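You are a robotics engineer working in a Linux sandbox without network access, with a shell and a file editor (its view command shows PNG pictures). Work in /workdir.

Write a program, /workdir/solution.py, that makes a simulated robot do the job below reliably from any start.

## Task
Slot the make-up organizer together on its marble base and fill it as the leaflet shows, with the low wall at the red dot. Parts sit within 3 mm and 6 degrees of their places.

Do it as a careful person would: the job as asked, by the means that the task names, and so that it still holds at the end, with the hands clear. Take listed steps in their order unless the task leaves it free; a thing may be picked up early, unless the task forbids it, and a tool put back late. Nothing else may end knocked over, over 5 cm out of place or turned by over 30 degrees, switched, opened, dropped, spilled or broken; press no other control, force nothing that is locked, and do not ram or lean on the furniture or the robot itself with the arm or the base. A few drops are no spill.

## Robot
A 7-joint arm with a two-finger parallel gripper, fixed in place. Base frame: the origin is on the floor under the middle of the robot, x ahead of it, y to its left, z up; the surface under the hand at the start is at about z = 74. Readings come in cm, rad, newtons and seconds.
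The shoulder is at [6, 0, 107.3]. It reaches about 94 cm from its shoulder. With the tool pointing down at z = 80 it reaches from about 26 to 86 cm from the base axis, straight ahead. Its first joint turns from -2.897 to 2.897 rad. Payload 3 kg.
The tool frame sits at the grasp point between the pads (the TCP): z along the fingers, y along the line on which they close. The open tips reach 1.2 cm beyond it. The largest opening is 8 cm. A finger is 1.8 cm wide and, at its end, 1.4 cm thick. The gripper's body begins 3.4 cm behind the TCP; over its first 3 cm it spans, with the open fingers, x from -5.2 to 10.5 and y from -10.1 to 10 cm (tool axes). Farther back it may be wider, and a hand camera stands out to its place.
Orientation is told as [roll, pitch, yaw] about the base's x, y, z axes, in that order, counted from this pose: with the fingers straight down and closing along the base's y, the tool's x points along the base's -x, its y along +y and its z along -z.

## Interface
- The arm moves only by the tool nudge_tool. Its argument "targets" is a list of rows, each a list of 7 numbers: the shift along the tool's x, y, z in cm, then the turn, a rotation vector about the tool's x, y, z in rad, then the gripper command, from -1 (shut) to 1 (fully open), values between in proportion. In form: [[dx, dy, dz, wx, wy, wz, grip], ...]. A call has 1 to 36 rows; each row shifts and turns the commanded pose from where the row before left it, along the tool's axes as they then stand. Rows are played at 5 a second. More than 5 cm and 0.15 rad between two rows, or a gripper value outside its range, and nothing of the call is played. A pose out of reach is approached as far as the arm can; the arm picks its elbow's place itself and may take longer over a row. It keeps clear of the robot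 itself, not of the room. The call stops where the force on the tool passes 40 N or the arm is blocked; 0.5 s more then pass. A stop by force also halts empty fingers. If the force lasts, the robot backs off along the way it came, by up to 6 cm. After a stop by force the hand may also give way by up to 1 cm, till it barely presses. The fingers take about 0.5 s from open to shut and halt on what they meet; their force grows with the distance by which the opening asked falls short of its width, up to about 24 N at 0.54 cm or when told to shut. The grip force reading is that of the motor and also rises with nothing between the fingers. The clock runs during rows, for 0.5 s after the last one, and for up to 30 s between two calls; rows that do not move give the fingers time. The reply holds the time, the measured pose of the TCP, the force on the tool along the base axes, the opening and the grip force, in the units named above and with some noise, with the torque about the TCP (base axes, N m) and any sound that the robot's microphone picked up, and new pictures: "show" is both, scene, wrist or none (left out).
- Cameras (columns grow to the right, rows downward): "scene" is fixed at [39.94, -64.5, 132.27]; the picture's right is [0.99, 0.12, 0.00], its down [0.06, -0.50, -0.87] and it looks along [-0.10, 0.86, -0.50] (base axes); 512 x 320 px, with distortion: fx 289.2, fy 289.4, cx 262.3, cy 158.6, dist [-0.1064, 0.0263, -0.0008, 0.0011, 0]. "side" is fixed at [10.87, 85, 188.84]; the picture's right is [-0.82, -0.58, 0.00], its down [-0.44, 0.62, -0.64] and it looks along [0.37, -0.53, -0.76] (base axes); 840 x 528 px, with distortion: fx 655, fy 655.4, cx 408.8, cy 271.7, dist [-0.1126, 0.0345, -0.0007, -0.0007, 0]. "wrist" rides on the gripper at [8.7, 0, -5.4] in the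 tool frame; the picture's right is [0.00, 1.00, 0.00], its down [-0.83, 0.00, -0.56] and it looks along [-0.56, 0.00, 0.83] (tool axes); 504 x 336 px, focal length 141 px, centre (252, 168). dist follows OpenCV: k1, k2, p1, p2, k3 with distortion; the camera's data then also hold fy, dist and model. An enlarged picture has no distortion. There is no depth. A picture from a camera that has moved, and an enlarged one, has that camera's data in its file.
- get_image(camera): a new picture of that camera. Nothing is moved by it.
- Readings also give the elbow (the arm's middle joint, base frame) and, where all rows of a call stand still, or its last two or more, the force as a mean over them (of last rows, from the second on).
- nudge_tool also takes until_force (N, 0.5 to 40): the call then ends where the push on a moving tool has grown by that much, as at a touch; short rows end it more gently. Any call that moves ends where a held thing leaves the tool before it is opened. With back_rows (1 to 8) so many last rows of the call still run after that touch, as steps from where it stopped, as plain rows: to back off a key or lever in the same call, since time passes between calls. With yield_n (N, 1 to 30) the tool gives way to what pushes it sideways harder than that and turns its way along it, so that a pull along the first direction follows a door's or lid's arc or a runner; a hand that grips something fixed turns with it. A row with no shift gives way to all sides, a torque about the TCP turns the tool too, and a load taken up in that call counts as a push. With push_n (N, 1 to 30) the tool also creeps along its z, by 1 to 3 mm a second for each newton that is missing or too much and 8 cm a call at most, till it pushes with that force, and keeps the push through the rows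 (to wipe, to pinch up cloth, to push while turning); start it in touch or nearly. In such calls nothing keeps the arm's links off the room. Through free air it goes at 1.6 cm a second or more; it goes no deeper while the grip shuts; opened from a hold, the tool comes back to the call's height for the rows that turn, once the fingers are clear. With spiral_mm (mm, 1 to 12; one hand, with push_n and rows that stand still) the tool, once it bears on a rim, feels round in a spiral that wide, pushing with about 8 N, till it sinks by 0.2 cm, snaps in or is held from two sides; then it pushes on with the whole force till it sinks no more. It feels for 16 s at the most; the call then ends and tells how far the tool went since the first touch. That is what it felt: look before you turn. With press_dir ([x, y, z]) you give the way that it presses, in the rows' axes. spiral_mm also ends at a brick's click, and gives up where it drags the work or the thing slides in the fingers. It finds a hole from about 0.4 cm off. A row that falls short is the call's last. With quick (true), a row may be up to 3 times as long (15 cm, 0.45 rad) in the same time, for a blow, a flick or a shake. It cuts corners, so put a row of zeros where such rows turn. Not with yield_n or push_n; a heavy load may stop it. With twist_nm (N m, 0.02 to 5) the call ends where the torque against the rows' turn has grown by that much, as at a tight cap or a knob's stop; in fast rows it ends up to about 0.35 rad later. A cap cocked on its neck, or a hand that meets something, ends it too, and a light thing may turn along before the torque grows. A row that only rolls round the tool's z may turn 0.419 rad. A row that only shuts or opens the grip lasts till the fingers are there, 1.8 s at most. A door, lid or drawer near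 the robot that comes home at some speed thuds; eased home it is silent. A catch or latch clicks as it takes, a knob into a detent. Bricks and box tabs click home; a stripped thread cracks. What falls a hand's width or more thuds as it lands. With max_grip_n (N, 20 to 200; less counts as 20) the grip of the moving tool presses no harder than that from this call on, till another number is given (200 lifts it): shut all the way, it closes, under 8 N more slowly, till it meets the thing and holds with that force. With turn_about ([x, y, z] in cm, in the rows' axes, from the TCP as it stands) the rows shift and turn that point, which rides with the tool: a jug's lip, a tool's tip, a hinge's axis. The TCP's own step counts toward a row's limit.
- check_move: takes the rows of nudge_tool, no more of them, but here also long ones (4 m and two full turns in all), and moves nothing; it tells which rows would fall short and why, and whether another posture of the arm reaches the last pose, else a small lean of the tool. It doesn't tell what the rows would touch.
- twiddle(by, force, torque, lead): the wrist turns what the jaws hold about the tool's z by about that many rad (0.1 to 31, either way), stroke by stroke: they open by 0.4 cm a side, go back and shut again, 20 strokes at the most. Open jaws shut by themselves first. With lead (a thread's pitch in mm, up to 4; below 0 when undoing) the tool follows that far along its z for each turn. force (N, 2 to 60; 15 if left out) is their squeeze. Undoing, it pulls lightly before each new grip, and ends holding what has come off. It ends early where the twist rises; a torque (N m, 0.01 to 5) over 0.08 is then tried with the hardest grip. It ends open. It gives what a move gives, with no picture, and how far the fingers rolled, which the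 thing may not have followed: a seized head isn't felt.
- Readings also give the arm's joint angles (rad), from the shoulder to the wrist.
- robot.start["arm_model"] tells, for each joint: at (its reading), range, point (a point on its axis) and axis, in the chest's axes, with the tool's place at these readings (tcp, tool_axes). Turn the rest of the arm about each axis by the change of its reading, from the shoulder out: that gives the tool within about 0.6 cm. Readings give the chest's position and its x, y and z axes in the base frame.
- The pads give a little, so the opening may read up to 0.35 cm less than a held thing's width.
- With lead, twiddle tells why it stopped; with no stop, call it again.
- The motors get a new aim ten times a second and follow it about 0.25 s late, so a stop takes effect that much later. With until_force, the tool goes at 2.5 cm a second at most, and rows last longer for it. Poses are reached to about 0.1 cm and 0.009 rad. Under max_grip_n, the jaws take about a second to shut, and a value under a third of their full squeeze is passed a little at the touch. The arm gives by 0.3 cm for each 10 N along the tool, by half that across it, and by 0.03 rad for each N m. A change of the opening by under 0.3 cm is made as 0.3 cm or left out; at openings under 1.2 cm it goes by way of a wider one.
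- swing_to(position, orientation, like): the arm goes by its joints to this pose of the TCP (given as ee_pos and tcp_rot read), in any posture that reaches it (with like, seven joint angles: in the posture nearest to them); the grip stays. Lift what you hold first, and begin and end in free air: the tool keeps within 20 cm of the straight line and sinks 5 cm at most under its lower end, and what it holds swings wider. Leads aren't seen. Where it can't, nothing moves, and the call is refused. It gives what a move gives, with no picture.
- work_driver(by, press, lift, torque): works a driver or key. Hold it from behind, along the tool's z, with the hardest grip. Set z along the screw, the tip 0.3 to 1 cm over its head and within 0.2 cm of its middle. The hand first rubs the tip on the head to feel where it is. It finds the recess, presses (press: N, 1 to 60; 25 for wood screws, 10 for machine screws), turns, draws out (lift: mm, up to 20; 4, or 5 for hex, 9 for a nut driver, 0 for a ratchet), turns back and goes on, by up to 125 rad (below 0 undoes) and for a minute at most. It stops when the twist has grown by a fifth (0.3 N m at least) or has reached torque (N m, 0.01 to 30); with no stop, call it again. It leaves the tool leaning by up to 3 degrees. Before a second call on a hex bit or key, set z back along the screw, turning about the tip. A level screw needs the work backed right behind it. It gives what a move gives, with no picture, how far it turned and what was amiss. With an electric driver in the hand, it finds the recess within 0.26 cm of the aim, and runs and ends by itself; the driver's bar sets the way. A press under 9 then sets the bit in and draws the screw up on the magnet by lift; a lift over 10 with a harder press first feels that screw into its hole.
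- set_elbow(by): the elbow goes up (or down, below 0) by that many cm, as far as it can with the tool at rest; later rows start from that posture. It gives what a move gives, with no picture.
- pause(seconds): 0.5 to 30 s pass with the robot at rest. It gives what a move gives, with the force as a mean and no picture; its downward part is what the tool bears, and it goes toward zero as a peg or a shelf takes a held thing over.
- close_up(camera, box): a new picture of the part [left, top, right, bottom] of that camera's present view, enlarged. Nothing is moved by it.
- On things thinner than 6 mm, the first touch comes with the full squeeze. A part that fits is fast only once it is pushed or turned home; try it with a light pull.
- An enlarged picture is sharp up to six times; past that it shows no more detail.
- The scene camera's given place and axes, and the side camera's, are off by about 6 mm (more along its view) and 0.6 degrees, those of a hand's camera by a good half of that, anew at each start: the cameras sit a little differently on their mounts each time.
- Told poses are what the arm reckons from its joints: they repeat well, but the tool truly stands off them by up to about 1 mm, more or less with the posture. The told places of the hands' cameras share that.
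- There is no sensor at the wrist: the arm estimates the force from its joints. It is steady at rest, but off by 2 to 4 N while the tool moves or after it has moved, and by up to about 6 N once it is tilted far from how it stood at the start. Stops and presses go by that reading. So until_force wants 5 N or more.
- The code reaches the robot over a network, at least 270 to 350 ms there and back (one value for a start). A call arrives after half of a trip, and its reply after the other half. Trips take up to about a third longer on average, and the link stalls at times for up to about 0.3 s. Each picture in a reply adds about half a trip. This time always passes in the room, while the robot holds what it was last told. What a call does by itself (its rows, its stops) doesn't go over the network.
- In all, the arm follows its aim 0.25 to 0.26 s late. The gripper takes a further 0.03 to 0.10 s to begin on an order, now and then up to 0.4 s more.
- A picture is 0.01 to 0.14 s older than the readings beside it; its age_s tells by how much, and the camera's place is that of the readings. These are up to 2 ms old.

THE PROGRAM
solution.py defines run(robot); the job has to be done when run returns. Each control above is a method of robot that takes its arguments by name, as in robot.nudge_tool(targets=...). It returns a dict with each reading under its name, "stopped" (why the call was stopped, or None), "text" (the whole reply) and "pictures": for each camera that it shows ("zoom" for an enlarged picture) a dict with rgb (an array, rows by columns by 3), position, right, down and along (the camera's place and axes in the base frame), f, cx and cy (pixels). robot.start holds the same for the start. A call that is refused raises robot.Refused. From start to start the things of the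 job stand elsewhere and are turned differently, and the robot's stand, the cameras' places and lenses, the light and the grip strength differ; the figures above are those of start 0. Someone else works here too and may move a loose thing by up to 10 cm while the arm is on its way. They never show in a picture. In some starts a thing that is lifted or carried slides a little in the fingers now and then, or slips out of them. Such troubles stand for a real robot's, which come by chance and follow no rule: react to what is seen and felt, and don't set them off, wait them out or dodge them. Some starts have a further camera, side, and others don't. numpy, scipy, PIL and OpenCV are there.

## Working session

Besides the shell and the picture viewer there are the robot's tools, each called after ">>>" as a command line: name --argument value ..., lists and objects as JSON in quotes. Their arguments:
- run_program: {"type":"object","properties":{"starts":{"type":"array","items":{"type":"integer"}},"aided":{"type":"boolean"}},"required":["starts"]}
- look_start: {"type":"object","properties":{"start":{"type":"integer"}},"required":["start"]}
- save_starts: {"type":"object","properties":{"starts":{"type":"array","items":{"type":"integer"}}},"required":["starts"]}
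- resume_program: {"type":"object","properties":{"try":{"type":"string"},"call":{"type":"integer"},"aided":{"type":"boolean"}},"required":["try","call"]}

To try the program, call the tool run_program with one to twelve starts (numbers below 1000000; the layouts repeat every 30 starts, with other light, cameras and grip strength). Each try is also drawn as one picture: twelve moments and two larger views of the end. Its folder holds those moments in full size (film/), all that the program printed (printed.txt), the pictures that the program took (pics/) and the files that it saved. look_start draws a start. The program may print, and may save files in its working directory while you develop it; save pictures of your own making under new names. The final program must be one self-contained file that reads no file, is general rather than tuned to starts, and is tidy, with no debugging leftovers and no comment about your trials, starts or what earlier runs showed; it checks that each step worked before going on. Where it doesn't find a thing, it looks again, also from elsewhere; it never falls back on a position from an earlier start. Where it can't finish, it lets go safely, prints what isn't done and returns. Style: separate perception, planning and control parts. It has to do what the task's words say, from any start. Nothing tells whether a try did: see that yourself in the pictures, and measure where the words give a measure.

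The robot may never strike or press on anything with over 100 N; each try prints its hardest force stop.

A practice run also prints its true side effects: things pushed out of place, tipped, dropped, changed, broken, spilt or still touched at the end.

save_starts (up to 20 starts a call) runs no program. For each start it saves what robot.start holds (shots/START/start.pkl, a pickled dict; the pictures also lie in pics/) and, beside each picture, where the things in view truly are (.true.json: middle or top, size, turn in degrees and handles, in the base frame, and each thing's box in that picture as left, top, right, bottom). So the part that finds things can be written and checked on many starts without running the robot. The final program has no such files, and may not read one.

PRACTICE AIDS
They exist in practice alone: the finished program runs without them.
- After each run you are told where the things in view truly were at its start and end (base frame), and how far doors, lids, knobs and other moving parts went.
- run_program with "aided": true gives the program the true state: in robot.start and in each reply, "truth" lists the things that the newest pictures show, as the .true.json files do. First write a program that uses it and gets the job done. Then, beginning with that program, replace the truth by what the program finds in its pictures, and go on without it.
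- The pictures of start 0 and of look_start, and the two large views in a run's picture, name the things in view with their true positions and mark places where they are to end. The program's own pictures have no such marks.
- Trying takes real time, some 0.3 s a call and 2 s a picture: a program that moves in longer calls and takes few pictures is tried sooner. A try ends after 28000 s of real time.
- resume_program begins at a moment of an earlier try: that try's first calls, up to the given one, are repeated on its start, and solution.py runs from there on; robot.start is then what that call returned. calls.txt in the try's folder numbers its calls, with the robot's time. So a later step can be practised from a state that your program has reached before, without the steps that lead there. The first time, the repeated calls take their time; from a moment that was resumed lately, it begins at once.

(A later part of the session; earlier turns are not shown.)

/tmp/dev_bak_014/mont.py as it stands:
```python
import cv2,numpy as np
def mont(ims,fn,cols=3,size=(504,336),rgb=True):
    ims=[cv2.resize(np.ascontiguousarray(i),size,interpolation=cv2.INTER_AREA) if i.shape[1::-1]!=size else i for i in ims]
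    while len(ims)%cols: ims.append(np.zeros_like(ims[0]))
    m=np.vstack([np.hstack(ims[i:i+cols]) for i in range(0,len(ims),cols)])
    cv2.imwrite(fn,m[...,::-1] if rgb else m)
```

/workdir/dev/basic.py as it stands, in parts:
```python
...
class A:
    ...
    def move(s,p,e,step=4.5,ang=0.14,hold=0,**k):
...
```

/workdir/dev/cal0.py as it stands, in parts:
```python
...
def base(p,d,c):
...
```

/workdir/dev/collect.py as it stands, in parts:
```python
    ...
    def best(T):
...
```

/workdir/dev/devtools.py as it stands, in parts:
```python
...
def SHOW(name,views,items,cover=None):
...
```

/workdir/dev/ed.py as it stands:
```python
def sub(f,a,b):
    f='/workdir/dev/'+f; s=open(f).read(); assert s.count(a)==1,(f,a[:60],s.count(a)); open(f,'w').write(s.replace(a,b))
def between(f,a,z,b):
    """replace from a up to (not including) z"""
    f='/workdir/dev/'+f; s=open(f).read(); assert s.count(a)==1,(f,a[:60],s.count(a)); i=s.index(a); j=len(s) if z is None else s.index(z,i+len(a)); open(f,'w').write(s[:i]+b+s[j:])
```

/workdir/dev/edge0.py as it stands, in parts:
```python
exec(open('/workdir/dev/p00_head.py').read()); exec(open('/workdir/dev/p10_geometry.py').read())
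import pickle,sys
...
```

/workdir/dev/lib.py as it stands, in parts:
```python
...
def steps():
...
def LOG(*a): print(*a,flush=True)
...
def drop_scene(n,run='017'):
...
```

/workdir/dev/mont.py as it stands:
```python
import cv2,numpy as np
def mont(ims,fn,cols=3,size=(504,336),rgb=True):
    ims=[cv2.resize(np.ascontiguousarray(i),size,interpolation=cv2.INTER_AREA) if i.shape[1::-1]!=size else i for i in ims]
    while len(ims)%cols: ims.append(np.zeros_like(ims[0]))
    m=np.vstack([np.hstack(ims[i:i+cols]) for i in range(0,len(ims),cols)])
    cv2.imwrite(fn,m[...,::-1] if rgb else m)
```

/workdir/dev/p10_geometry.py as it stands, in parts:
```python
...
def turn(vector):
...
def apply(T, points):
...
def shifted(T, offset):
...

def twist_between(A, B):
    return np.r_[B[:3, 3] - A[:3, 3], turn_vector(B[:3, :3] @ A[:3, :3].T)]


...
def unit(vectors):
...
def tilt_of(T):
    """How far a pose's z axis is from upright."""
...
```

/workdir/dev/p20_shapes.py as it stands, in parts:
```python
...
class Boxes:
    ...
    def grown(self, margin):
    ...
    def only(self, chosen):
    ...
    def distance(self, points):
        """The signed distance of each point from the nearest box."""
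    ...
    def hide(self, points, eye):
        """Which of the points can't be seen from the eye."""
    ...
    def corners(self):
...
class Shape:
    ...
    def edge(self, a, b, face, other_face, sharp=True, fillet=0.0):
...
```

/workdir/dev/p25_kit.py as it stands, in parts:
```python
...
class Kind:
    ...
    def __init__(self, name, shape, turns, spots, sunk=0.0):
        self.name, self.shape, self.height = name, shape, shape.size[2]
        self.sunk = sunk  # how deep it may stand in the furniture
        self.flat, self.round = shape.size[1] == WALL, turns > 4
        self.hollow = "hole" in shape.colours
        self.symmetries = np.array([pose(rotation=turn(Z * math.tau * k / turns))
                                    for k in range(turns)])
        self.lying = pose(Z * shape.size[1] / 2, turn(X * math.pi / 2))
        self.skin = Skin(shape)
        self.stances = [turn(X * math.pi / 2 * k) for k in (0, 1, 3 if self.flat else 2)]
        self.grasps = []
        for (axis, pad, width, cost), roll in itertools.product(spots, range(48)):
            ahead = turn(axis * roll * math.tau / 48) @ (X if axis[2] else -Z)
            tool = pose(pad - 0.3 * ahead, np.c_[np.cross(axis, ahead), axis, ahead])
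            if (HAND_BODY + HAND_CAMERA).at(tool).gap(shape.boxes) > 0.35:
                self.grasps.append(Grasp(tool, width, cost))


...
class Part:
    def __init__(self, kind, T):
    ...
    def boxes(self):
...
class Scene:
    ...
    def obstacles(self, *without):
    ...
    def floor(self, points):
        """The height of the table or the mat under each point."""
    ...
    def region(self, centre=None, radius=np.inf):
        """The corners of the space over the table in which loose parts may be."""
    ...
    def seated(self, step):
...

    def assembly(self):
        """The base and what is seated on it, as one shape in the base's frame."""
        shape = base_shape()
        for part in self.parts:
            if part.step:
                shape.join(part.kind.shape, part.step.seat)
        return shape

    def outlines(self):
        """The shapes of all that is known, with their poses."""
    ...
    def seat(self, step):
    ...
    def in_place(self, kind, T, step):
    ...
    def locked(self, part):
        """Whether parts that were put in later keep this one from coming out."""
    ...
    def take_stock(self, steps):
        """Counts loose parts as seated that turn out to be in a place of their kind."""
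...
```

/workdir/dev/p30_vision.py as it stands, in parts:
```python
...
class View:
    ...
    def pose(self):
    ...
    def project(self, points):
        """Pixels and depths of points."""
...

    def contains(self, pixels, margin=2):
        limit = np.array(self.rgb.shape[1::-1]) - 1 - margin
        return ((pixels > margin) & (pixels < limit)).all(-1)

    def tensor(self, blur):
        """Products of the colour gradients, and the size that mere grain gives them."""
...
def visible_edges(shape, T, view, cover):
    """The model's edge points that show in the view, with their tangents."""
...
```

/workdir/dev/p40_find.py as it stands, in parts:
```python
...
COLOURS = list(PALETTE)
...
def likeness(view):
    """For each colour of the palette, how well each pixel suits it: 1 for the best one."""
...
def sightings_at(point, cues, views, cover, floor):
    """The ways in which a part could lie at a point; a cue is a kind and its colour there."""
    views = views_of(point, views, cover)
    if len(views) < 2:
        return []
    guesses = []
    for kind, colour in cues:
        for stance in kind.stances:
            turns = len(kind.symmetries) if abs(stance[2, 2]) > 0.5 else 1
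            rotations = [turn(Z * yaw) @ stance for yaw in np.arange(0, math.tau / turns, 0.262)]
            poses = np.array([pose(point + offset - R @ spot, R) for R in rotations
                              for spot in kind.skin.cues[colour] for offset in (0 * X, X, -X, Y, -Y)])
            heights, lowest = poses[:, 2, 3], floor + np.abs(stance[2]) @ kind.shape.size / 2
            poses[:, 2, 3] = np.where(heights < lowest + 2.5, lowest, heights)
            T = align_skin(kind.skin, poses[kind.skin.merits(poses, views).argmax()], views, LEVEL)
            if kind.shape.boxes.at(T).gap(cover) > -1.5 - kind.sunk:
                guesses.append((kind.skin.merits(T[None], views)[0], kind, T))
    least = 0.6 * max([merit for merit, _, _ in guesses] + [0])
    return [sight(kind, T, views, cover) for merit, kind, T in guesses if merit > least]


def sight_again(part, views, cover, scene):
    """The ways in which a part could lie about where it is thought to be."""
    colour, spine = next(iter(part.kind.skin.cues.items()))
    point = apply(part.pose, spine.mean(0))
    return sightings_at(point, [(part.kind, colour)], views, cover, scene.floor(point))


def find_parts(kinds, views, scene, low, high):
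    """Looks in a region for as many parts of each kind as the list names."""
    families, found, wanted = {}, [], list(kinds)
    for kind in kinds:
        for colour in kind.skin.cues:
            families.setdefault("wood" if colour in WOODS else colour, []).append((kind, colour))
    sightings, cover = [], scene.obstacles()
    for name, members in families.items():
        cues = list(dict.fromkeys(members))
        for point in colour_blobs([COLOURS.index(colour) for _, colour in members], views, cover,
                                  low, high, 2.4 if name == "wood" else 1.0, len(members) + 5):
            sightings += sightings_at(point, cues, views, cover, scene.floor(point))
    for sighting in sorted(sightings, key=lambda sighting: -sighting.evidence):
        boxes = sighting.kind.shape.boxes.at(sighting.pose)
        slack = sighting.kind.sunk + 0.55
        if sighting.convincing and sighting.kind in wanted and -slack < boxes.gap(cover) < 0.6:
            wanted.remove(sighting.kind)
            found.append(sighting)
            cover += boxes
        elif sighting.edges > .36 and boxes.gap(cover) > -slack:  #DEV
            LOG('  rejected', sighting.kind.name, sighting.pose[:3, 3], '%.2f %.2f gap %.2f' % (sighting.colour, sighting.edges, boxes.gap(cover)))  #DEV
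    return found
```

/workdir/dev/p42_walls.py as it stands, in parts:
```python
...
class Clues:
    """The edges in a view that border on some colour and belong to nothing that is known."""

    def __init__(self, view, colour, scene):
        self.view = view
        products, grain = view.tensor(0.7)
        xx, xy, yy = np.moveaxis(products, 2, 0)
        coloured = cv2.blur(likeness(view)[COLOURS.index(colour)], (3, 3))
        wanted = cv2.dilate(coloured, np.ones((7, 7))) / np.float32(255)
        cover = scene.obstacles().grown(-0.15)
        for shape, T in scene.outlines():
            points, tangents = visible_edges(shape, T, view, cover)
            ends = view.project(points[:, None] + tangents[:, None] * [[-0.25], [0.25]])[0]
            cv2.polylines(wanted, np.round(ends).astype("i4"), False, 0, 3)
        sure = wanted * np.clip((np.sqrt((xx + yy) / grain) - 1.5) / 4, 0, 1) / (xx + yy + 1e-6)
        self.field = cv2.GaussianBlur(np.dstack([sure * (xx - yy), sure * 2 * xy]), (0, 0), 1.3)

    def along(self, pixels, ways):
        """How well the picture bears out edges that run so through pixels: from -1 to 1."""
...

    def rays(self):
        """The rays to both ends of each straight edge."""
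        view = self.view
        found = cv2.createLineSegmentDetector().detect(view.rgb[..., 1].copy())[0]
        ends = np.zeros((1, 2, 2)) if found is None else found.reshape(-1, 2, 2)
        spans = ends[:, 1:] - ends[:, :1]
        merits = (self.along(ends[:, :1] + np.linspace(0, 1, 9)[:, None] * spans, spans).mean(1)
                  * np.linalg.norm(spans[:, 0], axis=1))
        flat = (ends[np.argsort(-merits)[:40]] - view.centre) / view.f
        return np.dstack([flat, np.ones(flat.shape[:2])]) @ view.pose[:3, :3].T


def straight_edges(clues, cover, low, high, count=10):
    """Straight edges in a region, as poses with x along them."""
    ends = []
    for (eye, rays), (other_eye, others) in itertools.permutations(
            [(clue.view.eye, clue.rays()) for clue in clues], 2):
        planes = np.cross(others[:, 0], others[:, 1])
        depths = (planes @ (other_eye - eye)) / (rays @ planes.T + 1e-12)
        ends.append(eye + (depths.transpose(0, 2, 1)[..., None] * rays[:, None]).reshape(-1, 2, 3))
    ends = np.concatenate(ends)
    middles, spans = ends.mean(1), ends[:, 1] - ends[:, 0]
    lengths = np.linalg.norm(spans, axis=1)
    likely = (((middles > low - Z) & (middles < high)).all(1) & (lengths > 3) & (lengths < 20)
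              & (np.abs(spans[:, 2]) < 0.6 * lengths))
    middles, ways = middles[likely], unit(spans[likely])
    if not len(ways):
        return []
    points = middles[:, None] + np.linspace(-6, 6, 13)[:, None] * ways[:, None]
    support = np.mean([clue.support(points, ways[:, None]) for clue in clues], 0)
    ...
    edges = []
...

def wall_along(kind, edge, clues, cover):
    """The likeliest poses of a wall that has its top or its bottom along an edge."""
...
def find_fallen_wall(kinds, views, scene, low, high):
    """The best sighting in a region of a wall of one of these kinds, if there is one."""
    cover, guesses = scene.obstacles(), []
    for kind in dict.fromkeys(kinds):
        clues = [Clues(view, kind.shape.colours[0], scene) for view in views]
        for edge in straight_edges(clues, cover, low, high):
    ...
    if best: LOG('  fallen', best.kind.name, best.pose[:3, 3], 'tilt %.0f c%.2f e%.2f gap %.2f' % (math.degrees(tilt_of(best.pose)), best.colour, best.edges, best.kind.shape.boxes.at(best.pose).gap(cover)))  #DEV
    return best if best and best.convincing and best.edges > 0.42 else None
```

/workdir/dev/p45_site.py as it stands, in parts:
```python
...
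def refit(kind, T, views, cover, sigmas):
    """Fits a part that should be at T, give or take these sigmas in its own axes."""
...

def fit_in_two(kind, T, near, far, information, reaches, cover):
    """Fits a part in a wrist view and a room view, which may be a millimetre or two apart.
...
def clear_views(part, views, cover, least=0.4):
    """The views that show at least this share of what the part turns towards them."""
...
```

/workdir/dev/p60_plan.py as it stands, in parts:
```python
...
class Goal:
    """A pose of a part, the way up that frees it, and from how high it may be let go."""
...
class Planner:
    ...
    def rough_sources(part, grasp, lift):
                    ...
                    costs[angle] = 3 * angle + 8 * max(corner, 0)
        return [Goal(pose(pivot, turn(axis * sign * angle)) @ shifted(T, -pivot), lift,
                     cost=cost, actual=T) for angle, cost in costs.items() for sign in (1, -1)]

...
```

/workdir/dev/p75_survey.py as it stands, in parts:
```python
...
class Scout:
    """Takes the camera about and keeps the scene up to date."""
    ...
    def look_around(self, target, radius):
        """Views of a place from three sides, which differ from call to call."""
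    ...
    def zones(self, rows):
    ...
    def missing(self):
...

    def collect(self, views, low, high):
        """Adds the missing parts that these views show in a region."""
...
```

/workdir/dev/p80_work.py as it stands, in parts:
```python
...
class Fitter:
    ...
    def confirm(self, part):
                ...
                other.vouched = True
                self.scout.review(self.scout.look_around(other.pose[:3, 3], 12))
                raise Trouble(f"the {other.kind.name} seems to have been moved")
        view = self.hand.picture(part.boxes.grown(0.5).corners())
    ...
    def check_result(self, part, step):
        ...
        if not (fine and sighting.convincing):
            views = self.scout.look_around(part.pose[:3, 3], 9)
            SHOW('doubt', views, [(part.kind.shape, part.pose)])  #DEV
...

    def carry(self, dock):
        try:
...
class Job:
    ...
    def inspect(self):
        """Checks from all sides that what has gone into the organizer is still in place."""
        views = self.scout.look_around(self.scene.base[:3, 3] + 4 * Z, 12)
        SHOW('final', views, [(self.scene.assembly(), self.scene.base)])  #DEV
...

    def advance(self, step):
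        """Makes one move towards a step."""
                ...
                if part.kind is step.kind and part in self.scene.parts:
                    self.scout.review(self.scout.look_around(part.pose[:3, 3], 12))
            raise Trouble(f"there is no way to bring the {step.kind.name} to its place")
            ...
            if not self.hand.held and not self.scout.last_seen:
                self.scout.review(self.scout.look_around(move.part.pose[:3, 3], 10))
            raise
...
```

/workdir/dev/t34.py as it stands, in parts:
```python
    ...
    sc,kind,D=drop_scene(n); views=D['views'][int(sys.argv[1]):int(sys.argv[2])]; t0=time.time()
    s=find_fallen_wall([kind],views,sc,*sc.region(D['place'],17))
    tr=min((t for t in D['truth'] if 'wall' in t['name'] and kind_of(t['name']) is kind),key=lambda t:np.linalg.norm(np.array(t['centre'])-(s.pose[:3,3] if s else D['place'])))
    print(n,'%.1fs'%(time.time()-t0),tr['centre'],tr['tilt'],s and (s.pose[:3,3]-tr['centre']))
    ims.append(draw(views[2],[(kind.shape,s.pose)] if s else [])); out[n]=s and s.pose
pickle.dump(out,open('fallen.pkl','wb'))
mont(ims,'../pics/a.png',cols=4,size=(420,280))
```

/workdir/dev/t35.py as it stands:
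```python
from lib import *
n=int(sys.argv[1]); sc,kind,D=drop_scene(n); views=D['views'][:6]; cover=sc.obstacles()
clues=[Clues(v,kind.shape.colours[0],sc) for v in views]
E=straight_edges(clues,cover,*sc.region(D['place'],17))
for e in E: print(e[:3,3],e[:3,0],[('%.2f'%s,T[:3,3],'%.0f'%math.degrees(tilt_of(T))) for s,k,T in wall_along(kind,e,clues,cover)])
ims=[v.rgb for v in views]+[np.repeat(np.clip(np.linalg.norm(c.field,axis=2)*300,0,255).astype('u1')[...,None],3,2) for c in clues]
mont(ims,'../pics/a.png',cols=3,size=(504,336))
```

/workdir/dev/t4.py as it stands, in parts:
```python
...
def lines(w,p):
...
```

View /workdir/pics/a.png

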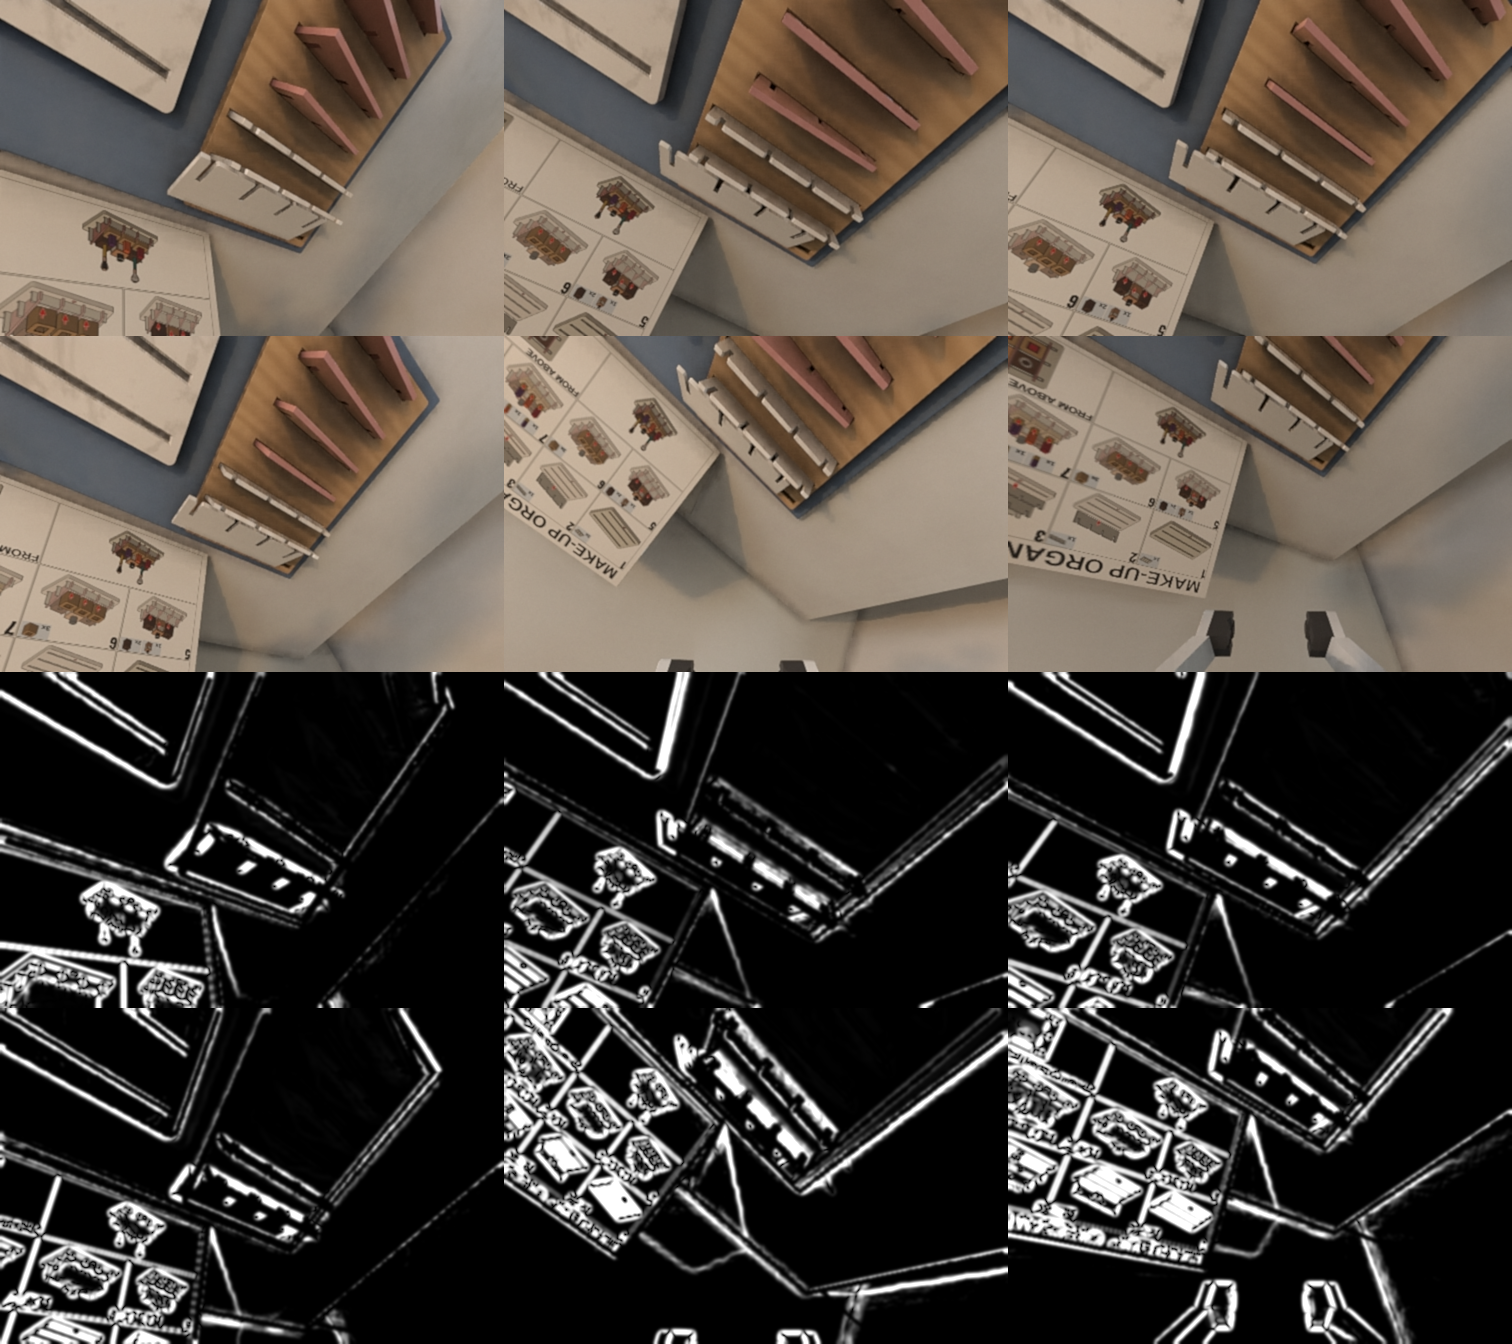

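```bash
cd /workdir/dev; export OMP_NUM_THREADS=1 OPENBLAS_NUM_THREADS=1; python3 - <<'E'
from ed import *
between('p42_walls.py','''    def __init__(self, view, colour, scene):''','''        sure = wanted''','''    def __init__(self, view, colour, outlines, scene):
        self.view = view
        products, grain = view.tensor(0.7)
        xx, xy, yy = np.moveaxis(products, 2, 0)
        coloured = cv2.blur(likeness(view)[COLOURS.index(colour)], (3, 3))
        wanted = cv2.dilate(coloured, np.ones((7, 7))) / np.float32(255)
        pixels = np.indices(wanted.shape)[::-1, 2::4, 2::4].transpose(1, 2, 0)
        far = (view.eye + 99 * view.rays(pixels)).reshape(-1, 3)
        printed = scene.fixtures["leaflet"].only([0]).hide(far, view.eye).reshape(pixels.shape[:2])
        wanted *= cv2.resize(1 - 0.7 * printed.astype("f4"), wanted.shape[::-1])
        cover = scene.obstacles().grown(-0.15)
        for shape, T in outlines:
            points, tangents = visible_edges(shape, T, view, cover)
            ends = view.project(points[:, None] + tangents[:, None] * [[-0.25], [0.25]])[0]
            cv2.polylines(wanted, np.round(ends).astype("i4"), False, 0, 3)
''')
between('p42_walls.py','''    def rays(self):''','''def straight_edges''','''    def lines(self):
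        """The rays to both ends of each straight edge."""
        found = cv2.createLineSegmentDetector().detect(self.view.rgb[..., 1].copy())[0]
        ends = np.zeros((1, 2, 2)) if found is None else found.reshape(-1, 2, 2)
        spans = ends[:, 1:] - ends[:, :1]
        merits = (self.along(ends[:, :1] + np.linspace(0, 1, 9)[:, None] * spans, spans).mean(1)
                  * np.linalg.norm(spans[:, 0], axis=1))
        return self.view.rays(ends[np.argsort(-merits)[:40]])


''')
sub('p42_walls.py','clue.rays()','clue.lines()')
sub('p42_walls.py','count=10','count=14')
sub('p42_walls.py','''    cover, guesses = scene.obstacles(), []
''','''    cover, outlines, guesses = scene.obstacles(), scene.outlines(), []
''')
sub('p42_walls.py','kind.shape.colours[0], scene)','kind.shape.colours[0], outlines, scene)')
sub('p30_vision.py','''    def contains(self, pixels''','''    def rays(self, pixels):
        flat = (pixels - self.centre) / self.f
        return np.insert(flat, 2, 1, -1) @ self.pose[:3, :3].T

    def contains(self, pixels''')
sub('t35.py','colours[0],sc)','colours[0],sc.outlines(),sc)')
# perception: sight a known part anew
between('p40_find.py','def sight_again(','def find_parts','')
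sub('p45_site.py','''def fit_in_two(''','''def sight_again(part, views, scene):
    """The best fit of a known part, about where it is thought to be."""
    kind, cover, sigmas = part.kind, scene.obstacles(part), [0.2, 0.2, 0.2, 0.03, 0.03, 0.03]
    sighting = refit(kind, part.pose, views, cover, sigmas)
    if sighting.edges > 0.62 or part.step and not kind.flat:
        return sighting
    if kind.flat:  # it may have tipped to one side of its slot
        foot = part.pose[:3, 3] - Z * (part.pose[2, 3] - part.boxes.corners()[:, 2].min())
        others = [refit(kind, turned_about(part.pose, foot, lean * np.cross(Z, part.pose[:3, 1])),
                        views, cover, sigmas) for lean in (0.06, -0.06, 0.13, -0.13)]
    else:
        colour, spine = next(iter(kind.skin.cues.items()))
        point = apply(part.pose, spine.mean(0))
        others = sightings_at(point, [(kind, colour)], views, cover, scene.floor(point))
    return max([sighting] + [other for other in others
                             if other.edges > max(sighting.edges + 0.05, 0.5)],
               key=lambda other: other.evidence)


def plainly_moved(part, sighting, views, cover):
    """Whether a sighting fits the pictures much better than the pose that a part had."""
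    kept = refit(part.kind, part.pose, views, cover, [0.1, 0.1, 0.1, 0.004, 0.004, 0.004])
    return sighting.convincing and sighting.edges > kept.edges + 0.1


def fit_in_two(''')
sub('p10_geometry.py','''def twist_between(''','''def turned_about(T, pivot, vector):
    return pose(pivot, turn(vector)) @ shifted(T, -pivot)


def twist_between(''')
sub('p60_plan.py','''        return [Goal(pose(pivot, turn(axis * sign * angle)) @ shifted(T, -pivot), lift,
                     cost=cost, actual=T) for angle, cost in costs.items() for sign in (1, -1)]''','''        return [Goal(turned_about(T, pivot, axis * sign * angle), lift, cost=cost, actual=T)
                for angle, cost in costs.items() for sign in (1, -1)]''')
between('p75_survey.py','''    def collect(self, views''',None,'''    def add(self, sighting):
        LOG('  found', sighting.kind.name, sighting.pose[:3, 3], 'tilt %.0f c%.2f e%.2f' % (math.degrees(tilt_of(sighting.pose)), sighting.colour, sighting.edges))  #DEV
        self.scene.parts.append(Part(sighting.kind, sighting.pose))

    def collect(self, views, low, high):
        """Adds the missing parts that these views show in a region, or in their places."""
        scene = self.scene
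        for step in self.steps:
            if step.kind in self.missing() and scene.open_for(step):
                for sighting in find_seated(step, views, scene):
                    self.add(sighting)
        while True:
            kinds = self.missing()
            found = (find_parts([kind for kind in kinds if not kind.flat], views, scene, low, high)
                     or find_fallen_wall([kind for kind in kinds if kind.flat], views, scene, low, high))
            if not found:
                break
            for sighting in found:
                self.add(sighting)
        scene.take_stock(self.steps)

    def lose(self, part):
        LOG('  lost', part.kind.name, part.pose[:3, 3])  #DEV
        self.scene.parts.remove(part)
        self.last_seen.append(part.pose[:3, 3])

    def review(self, views, near=()):
        """Measures anew the parts that the views show well, and drops those that have gone.

        Walls and seated parts need a close look, unless they have plainly moved.
        """
        scene = self.scene
        for part in list(scene.parts):
            if part is self.hand.held or scene.locked(part):
                continue
            cover, guided = scene.obstacles(part), part.step or part.kind.flat
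            clear = clear_views(part, views, cover, 0.12 if part.step else 0.4)
            if len(clear) < 2:
                continue
            sighting = sight_again(part, clear, scene)
            if guided and part not in near and not plainly_moved(part, sighting, clear, cover):
                continue
            LOG('  review', part.kind.name, 'c%.2f e%.2f' % (sighting.colour, sighting.edges), twist_between(part.pose, sighting.pose))  #DEV
            if not (sighting.convincing or sighting.possible and guided):
                self.lose(part)
            elif not (part.step and scene.in_place(part.kind, sighting.pose, part.step)):
                if part.step: LOG('  unseated', part.kind.name)  #DEV
                part.pose, part.step = sighting.pose, None
        scene.take_stock(self.steps)

    def examine(self, place, radius=10):
        """Has a close look from three sides at the parts around a place."""
        views = self.look_around(place, radius)
        SHOW('examine', views, [(p.kind.shape, p.pose) for p in self.scene.parts if p.boxes.distance(place) < radius - 2])  #DEV
        self.review(views, [part for part in self.scene.parts
                            if part.boxes.distance(place) < radius - 2])

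    def search(self):
        """Looks for missing parts: where they were last seen, then all over the table."""
        places = [(place, radius) for radius in (13, 21) for place in self.last_seen]
        known = list(self.scene.parts)
        for place, radius in places + [(zone, 19) for zone in self.zones((-40, -2, 38))]:
            if not self.missing():
                break
            place = np.r_[place[:2], self.scene.table + 3]
            views = self.look_around(place, radius)
            SHOW('search', views, [])  #DEV
            self.review(views)
            self.collect(views, *self.scene.region(place, radius + 4))
        self.last_seen = []
        for part in [part for part in self.scene.parts if part not in known]:
            self.examine(part.pose[:3, 3], 12)
''')
sub('p25_kit.py','''    def assembly(self):''','''    def open_for(self, step):
        """Whether a step's place is there and empty."""
        return not self.seated(step) and (step.host is None or bool(self.seated(step.host)))

    def assembly(self):''')
sub('p45_site.py','''def sight_again(''','''def find_seated(step, views, scene):
    """The sighting, if there is one, of a part that has fallen into a step's place."""
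    part, cover = Part(step.kind, scene.seat(step)), scene.obstacles()
    clear = clear_views(part, views, cover, 0.12)
    sighting = refit(part.kind, part.pose, clear, cover, [0.2] * 3 + [0.03] * 3) if clear else None
    return [sighting] if len(clear) > 1 and sighting.convincing and sighting.edges > 0.55 else []


def sight_again(''')
sub('p42_walls.py','''    return best if best and best.convincing and best.edges > 0.42 else None''','''    return [best] if best and best.convincing and best.edges > 0.45 else []''')
sub('p42_walls.py','''    """The best sighting in a region of a wall of one of these kinds, if there is one."""
''','''    """The best sighting, if there is one, of a wall of one of these kinds in a region."""
    if not kinds or len(views) < 2:
        return []
''')
sub('p25_kit.py','''        self.stances = [turn(X * math.pi / 2 * k) for k in (0, 1, 3 if self.flat else 2)]
''','')
sub('p40_find.py','''        for stance in kind.stances:
''','''        for stance in (turn(X * math.pi / 2 * k) for k in range(3)):
''')
sub('p80_work.py','''                self.scout.review(self.scout.look_around(other.pose[:3, 3], 12))
''','''                self.scout.examine(other.pose[:3, 3], 12)
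''')
between('p80_work.py','''            views = self.scout.look_around(part.pose[:3, 3], 9)''','''    def carry''','''            self.scout.examine(part.pose[:3, 3], 9)

''')
between('p80_work.py','''        views = self.scout.look_around(self.scene.base[:3, 3] + 4 * Z, 12)''','''    def advance''','''        self.scout.examine(self.scene.base[:3, 3] + 4 * Z, 12)

''')
sub('p80_work.py','self.scout.review(self.scout.look_around(part.pose[:3, 3], 12))','self.scout.examine(part.pose[:3, 3], 12)')
sub('p80_work.py','self.scout.review(self.scout.look_around(move.part.pose[:3, 3], 10))','self.scout.examine(move.part.pose[:3, 3])')
sub('t34.py','''    s=find_fallen_wall([kind],views,sc,*sc.region(D['place'],17))
''','''    Scout(type('H',(),dict(held=None)),type('P',(),dict(scene=sc)),steps()).review(views[:3])
    s=(find_fallen_wall([kind],views,sc,*sc.region(D['place'],17))+[None])[0]
    print('   seat?',[(st.kind.name,len(find_seated(st,views[:3],sc))) for st in steps() if st.kind is kind and sc.open_for(st)])
''')
sub('t34.py','''out[n]=s and s.pose''','''out[n]=(s and s.pose,[p.pose for p in sc.parts])''')
E
python3 t34.py 0 3 | grep -v "review.*\(holder\|bottle\|lipst\|brush\)"
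```

```text
  review pink wall c0.63 e0.75 [-0.31  0.2   0.05 -0.01  0.01  0.  ]
  fallen tall wall [70.6  23.62 79.81] tilt 0 c0.96 e0.74 gap -0.02
   seat? [('tall wall', 0)]
0 9.6s [70.7, 23.5, 79.9] 0 [-0.1   0.12 -0.09]
  fallen pink wall [64.57 27.28 78.26] tilt 1 c0.99 e0.63 gap -0.66
   seat? [('pink wall', 0)]
1 9.4s [64.7, 27.1, 78.2] 0 [-0.13  0.18  0.06]
  fallen pink wall [58.6  37.84 79.02] tilt 0 c0.99 e0.62 gap 0.26
   seat? [('pink wall', 0), ('pink wall', 0), ('pink wall', 0), ('pink wall', 0)]
2 11.4s [58.7, 37.9, 79.1] 0 [-0.1  -0.06 -0.08]
  fallen pink wall [59.95 39.56 79.1 ] tilt 0 c0.99 e0.65 gap 0.18
   seat? [('pink wall', 0), ('pink wall', 0), ('pink wall', 0), ('pink wall', 0)]
3 10.1s [59.9, 39.5, 79.1] 0 [ 0.05  0.06 -0.  ]
  fallen tall wall [77.43 15.05 75.7 ] tilt 89 c0.96 e0.83 gap 0.05
   seat? [('tall wall', 0)]
4 9.8s [77.5, 15.1, 75.8] 90 [-0.07 -0.05 -0.1 ]
  review medium wall c0.73 e0.70 [-0.45 -0.1  -0.01  0.   -0.13  0.  ]
  fallen tall wall [88.16 49.52 76.87] tilt 164 c1.00 e0.21 gap -1.13
   seat? [('tall wall', 0)]
5 9.3s [75.4, 43.9, 78.2] 54 None
  fallen low wall [72.3  25.19 78.15] tilt 2 c0.81 e0.65 gap 0.08
   seat? [('low wall', 0)]
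6 9.3s [72.3, 25.2, 78.2] 2 [-0.   -0.01 -0.05]
  fallen pink wall [61.81 20.63 76.54] tilt 88 c0.99 e0.79 gap -0.06
   seat? [('pink wall', 0)]
8 7.7s [61.8, 20.5, 76.6] 87 [ 0.01  0.13 -0.06]
  fallen pink wall [61.78 14.39 80.82] tilt 29 c1.00 e0.73 gap -0.83
   seat? [('pink wall', 0), ('pink wall', 0)]
10 8.6s [61.8, 14.4, 80.8] 29 [-0.02 -0.01  0.02]
  fallen tall wall [82.45 15.69 75.74] tilt 89 c0.96 e0.83 gap 0.05
   seat? [('tall wall', 0)]
14 8.1s [82.6, 15.7, 75.8] 90 [-0.15 -0.01 -0.06]
  fallen pink wall [56.69 36.8  79.29] tilt 3 c0.96 e0.76 gap -0.06
   seat? [('pink wall', 0), ('pink wall', 0), ('pink wall', 0), ('pink wall', 0)]
17 9.4s [56.9, 36.8, 79.4] 3 [-0.21 -0.   -0.11]
  fallen medium wall [74.23 23.17 76.49] tilt 101 c0.96 e0.80 gap 0.00
   seat? [('medium wall', 0)]
19 8.2s [74.3, 23.2, 76.5] 102 [-0.07 -0.03 -0.01]
```

```bash
cd /workdir/dev; export OMP_NUM_THREADS=1 OPENBLAS_NUM_THREADS=1; cat > t35.py <<'E'
from lib import *
n=int(sys.argv[1]); sc,kind,D=drop_scene(n); views=D['views'][:6]
Scout(type('H',(),dict(held=None)),type('P',(),dict(scene=sc)),steps()).review(views[:3]); cover=sc.obstacles()
print([v.eye for v in views])
clues=[Clues(v,kind.shape.colours[0],sc.outlines(),sc) for v in views]
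E=straight_edges(clues,cover,*sc.region(D['place'],17))
for e in E: print(e[:3,3],e[:3,0],[('%.2f'%s,T[:3,3],'%.0f'%math.degrees(tilt_of(T))) for s,k,T in wall_along(kind,e,clues,cover)])
ims=[np.repeat(np.clip(np.linalg.norm(c.field,axis=2)*300,0,255).astype('u1')[...,None],3,2) for c in clues]
mont(ims,'../pics/a.png',cols=3,size=(504,336))
find_fallen_wall([kind],views,sc,*sc.region(D['place'],17))
E
python3 t35.py 5
```

```text
  review medium wall c0.73 e0.70 [-0.45 -0.1  -0.01  0.   -0.13  0.  ]
[array([ 69.86,  22.79, 104.75]), array([ 59.88,  40.96, 104.83]), array([ 64.5 ,  37.41, 107.39]), array([ 63.68,  27.44, 110.41]), array([ 53.01,  49.86, 110.35]), array([ 65.83,  36.03, 113.57])]
[86.35 46.51 74.64] [ 0.73  0.67 -0.09] [('0.33', array([89.49, 50.21, 77.47]), '168'), ('0.33', array([88.94, 49.27, 77.6 ]), '173')]
[86.5  46.64 74.34] [0.73 0.68 0.06] [('0.32', array([88.52, 49.34, 77.77]), '169'), ('0.32', array([88.78, 49.57, 77.79]), '169')]
[85.9  46.13 75.26] [0.72 0.67 0.18] [('0.23', array([88.07, 48.99, 79.21]), '165'), ('0.23', array([87.82, 48.76, 79.14]), '165')]
[75.48 33.9  78.09] [ 0.81  0.   -0.59] [('0.08', array([75.08, 37.19, 78.73]), '86'), ('0.07', array([70.85, 37.17, 81.84]), '86')]
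[91.17 51.13 75.16] [ 0.75  0.65 -0.1 ] [('0.24', array([88.12, 49.3 , 78.77]), '168'), ('0.24', array([88.39, 49.52, 78.74]), '168')]
[75.73 53.44 78.04] [-0.8  -0.01  0.6 ] []
[88.22 48.58 75.01] [ 0.73  0.63 -0.25] [('0.28', array([88.41, 49.11, 78.28]), '165'), ('0.28', array([88.15, 48.89, 78.37]), '165')]
[87.02 47.97 76.54] [0.59 0.72 0.36] [('0.14', array([87.46, 49.47, 80.57]), '156'), ('0.14', array([87.25, 49.21, 80.45]), '156')]
[84.44 44.48 74.9 ] [0.77 0.57 0.28] [('0.11', array([88.45, 48.21, 79.9 ]), '20'), ('0.11', array([88.18, 48.01, 79.8 ]), '20')]
[75.4  53.52 78.22] [-0.84  0.13  0.52] []
[69.57 46.62 78.32] [-0.    1.   -0.01] [('0.08', array([72.64, 49.09, 79.49]), '69'), ('0.07', array([72.64, 49.44, 79.48]), '69')]
[85.18 45.21 74.1 ] [ 0.72  0.57 -0.39] []
[88.28 48.57 74.82] [0.62 0.73 0.3 ] [('0.21', array([88.69, 49.99, 78.66]), '160'), ('0.21', array([88.91, 50.25, 78.76]), '160')]
[81.73 42.99 75.18] [0.75 0.65 0.12] [('0.18', array([86.58, 47.96, 79.26]), '168'), ('0.18', array([86.31, 47.74, 79.22]), '168')]
  fallen tall wall [89.21 50.23 77.88] tilt 169 c1.00 e0.27 gap 0.71
```

```bash
cd /workdir/dev; export OMP_NUM_THREADS=1 OPENBLAS_NUM_THREADS=1; python3 - <<'E'
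from ed import *
between('p42_walls.py','''        cover = scene.obstacles().grown(-0.15)
''','''        sure = wanted''','''        cover, unknown = scene.obstacles().grown(-0.15), np.ones_like(wanted)
        for shape, T in outlines:
            points, tangents = visible_edges(shape, T, view, cover)
            ends = view.project(points[:, None] + tangents[:, None] * [[-0.25], [0.25]])[0]
            cv2.polylines(unknown, np.round(ends).astype("i4"), False, 0.35, 3)
        wanted *= unknown
''')
between('p42_walls.py','''    edges = []
''','''    return edges''','''    edges = []
    while len(edges) < count and scores.max() > 0.03:
        middle, way = middles[scores.argmax()], ways[scores.argmax()]
        across = unit(np.cross(Z, way))
        edges.append(pose(middle, np.c_[way, across, np.cross(way, across)]))
        for clue in clues:  # other guesses at the same edge lie in one plane with it and the eye
            offsets = (points[:, [0, -1]] - middle) @ unit(np.cross(way, clue.view.eye - middle))
            scores[np.abs(offsets).max(1) < 0.6] *= 0.5 ** (1 / len(clues))
        scores[np.linalg.norm(np.cross(points - middle, way), axis=2).max(1) < 1.0] = 0
''')
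E
python3 t35.py 5;  python3 t34.py 0 6 | grep -v "review\|seat?"; python3 t34.py 0 3 | grep "^[0-9]"
```

```text
  review medium wall c0.73 e0.70 [-0.45 -0.1  -0.01  0.   -0.13  0.  ]
[array([ 69.86,  22.79, 104.75]), array([ 59.88,  40.96, 104.83]), array([ 64.5 ,  37.41, 107.39]), array([ 63.68,  27.44, 110.41]), array([ 53.01,  49.86, 110.35]), array([ 65.83,  36.03, 113.57])]
[86.5  46.64 74.34] [0.73 0.68 0.06] [('0.32', array([88.52, 49.34, 77.77]), '169'), ('0.32', array([88.78, 49.57, 77.79]), '169')]
[75.48 33.9  78.09] [ 0.81  0.   -0.59] [('0.09', array([75.08, 37.19, 78.73]), '86'), ('0.08', array([70.85, 37.17, 81.84]), '86')]
[78.11 43.78 76.74] [ 0.01  1.   -0.03] [('0.47', array([75.36, 43.52, 78.58]), '56'), ('0.46', array([75.37, 43.87, 78.56]), '56')]
[69.57 46.62 78.32] [-0.    1.   -0.01] [('0.10', array([72.64, 49.09, 79.49]), '69'), ('0.09', array([72.64, 49.44, 79.48]), '69')]
[80.11 48.54 74.94] [ 0.01 -1.    0.  ] [('0.21', array([77.2 , 43.97, 76.44]), '63'), ('0.21', array([77.06, 44.32, 76.14]), '69')]
[61.62 59.2  75.83] [ 1.   -0.    0.02] [('0.16', array([66.82, 57.33, 78.64]), '34'), ('0.16', array([66.82, 57.61, 78.82]), '151')]
[75.58 53.44 78.15] [-0.81  0.    0.59] [('0.10', array([71.01, 50.16, 81.41]), '91'), ('0.10', array([70.73, 50.16, 81.62]), '91')]
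[68.39 45.78 79.46] [ 0.01 -1.   -0.04] [('0.09', array([71.7 , 43.71, 79.66]), '85'), ('0.09', array([71.66, 43.69, 79.98]), '79')]
[71.44 46.89 80.84] [-0.   -1.    0.05] [('0.26', array([74.46, 43.67, 79.69]), '66'), ('0.23', array([74.46, 43.32, 79.71]), '66')]
[85.9  46.13 75.26] [0.72 0.67 0.18] [('0.23', array([88.07, 48.99, 79.21]), '165'), ('0.23', array([87.82, 48.76, 79.14]), '165')]
[84.44 44.48 74.9 ] [0.77 0.57 0.28] [('0.13', array([86.49, 48.27, 78.94]), '37'), ('0.13', array([86.76, 48.47, 79.04]), '37')]
[67.3  31.96 77.06] [-1.    0.    0.03] [('0.08', array([62.05, 28.7 , 77.49]), '85'), ('0.08', array([62.04, 28.68, 77.16]), '91')]
[94.19 48.95 82.21] [ 0.07  1.   -0.06] [('0.17', array([91.65, 52.04, 83.87]), '56'), ('0.17', array([91.65, 52.04, 83.87]), '124')]
[61.15 56.93 77.34] [-1.   -0.   -0.03] [('0.10', array([66.32, 55.4 , 80.4 ]), '28'), ('0.10', array([66.67, 55.4 , 80.4 ]), '28')]
  fallen tall wall [75.52 43.69 78.08] tilt 55 c0.98 e0.66 gap 0.03
  fallen tall wall [70.6  23.62 79.8 ] tilt 0 c0.98 e0.69 gap -0.04
0 14.1s [70.7, 23.5, 79.9] 0 [-0.1   0.12 -0.1 ]
  fallen pink wall [64.59 27.27 78.18] tilt 0 c0.98 e0.64 gap -0.72
1 12.3s [64.7, 27.1, 78.2] 0 [-0.11  0.17 -0.02]
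  fallen pink wall [58.57 37.85 79.1 ] tilt 0 c0.99 e0.62 gap 0.34
2 15.7s [58.7, 37.9, 79.1] 0 [-0.13 -0.05 -0.  ]
  fallen pink wall [59.95 39.55 79.12] tilt 0 c0.99 e0.67 gap 0.19
3 12.7s [59.9, 39.5, 79.1] 0 [0.05 0.05 0.02]
  fallen tall wall [77.41 15.05 75.72] tilt 89 c0.96 e0.82 gap 0.03
4 11.9s [77.5, 15.1, 75.8] 90 [-0.09 -0.05 -0.08]
  fallen tall wall [75.52 43.69 78.08] tilt 55 c0.98 e0.66 gap 0.03
5 13.2s [75.4, 43.9, 78.2] 54 [ 0.12 -0.21 -0.12]
  fallen low wall [72.29 25.21 78.17] tilt 2 c0.74 e0.63 gap 0.11
6 11.7s [72.3, 25.2, 78.2] 2 [-0.01  0.01 -0.03]
  fallen pink wall [61.8  20.65 76.53] tilt 88 c0.99 e0.78 gap -0.07
8 11.2s [61.8, 20.5, 76.6] 87 [ 0.    0.15 -0.07]
  fallen pink wall [61.78 14.39 80.83] tilt 29 c0.99 e0.72 gap -0.83
10 13.8s [61.8, 14.4, 80.8] 29 [-0.02 -0.01  0.03]
  fallen tall wall [82.46 15.68 75.73] tilt 89 c0.97 e0.83 gap 0.04
14 12.1s [82.6, 15.7, 75.8] 90 [-0.14 -0.02 -0.07]
  fallen pink wall [56.67 36.81 79.29] tilt 2 c0.97 e0.72 gap -0.07
17 13.0s [56.9, 36.8, 79.4] 3 [-0.23  0.01 -0.11]
  fallen medium wall [74.24 23.19 76.47] tilt 101 c0.96 e0.78 gap -0.01
19 12.3s [74.3, 23.2, 76.5] 102 [-0.06 -0.01 -0.03]
0 9.2s [70.7, 23.5, 79.9] 0 [-0.1   0.12 -0.09]
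1 7.7s [64.7, 27.1, 78.2] 0 [-0.12  0.18 -0.  ]
2 10.5s [58.7, 37.9, 79.1] 0 [-0.1  -0.06 -0.08]
3 9.4s [59.9, 39.5, 79.1] 0 [ 0.05  0.06 -0.01]
4 7.3s [77.5, 15.1, 75.8] 90 [-0.07 -0.05 -0.1 ]
5 7.9s [75.4, 43.9, 78.2] 54 [-0.27 -0.16  0.22]
6 8.3s [72.3, 25.2, 78.2] 2 [-0.   -0.01 -0.04]
8 7.1s [61.8, 20.5, 76.6] 87 [ 0.01  0.13 -0.06]
10 8.7s [61.8, 14.4, 80.8] 29 [-0.02 -0.01  0.02]
14 7.6s [82.6, 15.7, 75.8] 90 [-0.15 -0.02 -0.06]
17 8.0s [56.9, 36.8, 79.4] 3 [-0.21 -0.   -0.11]
19 7.4s [74.3, 23.2, 76.5] 102 [-0.07 -0.03 -0.01]
```

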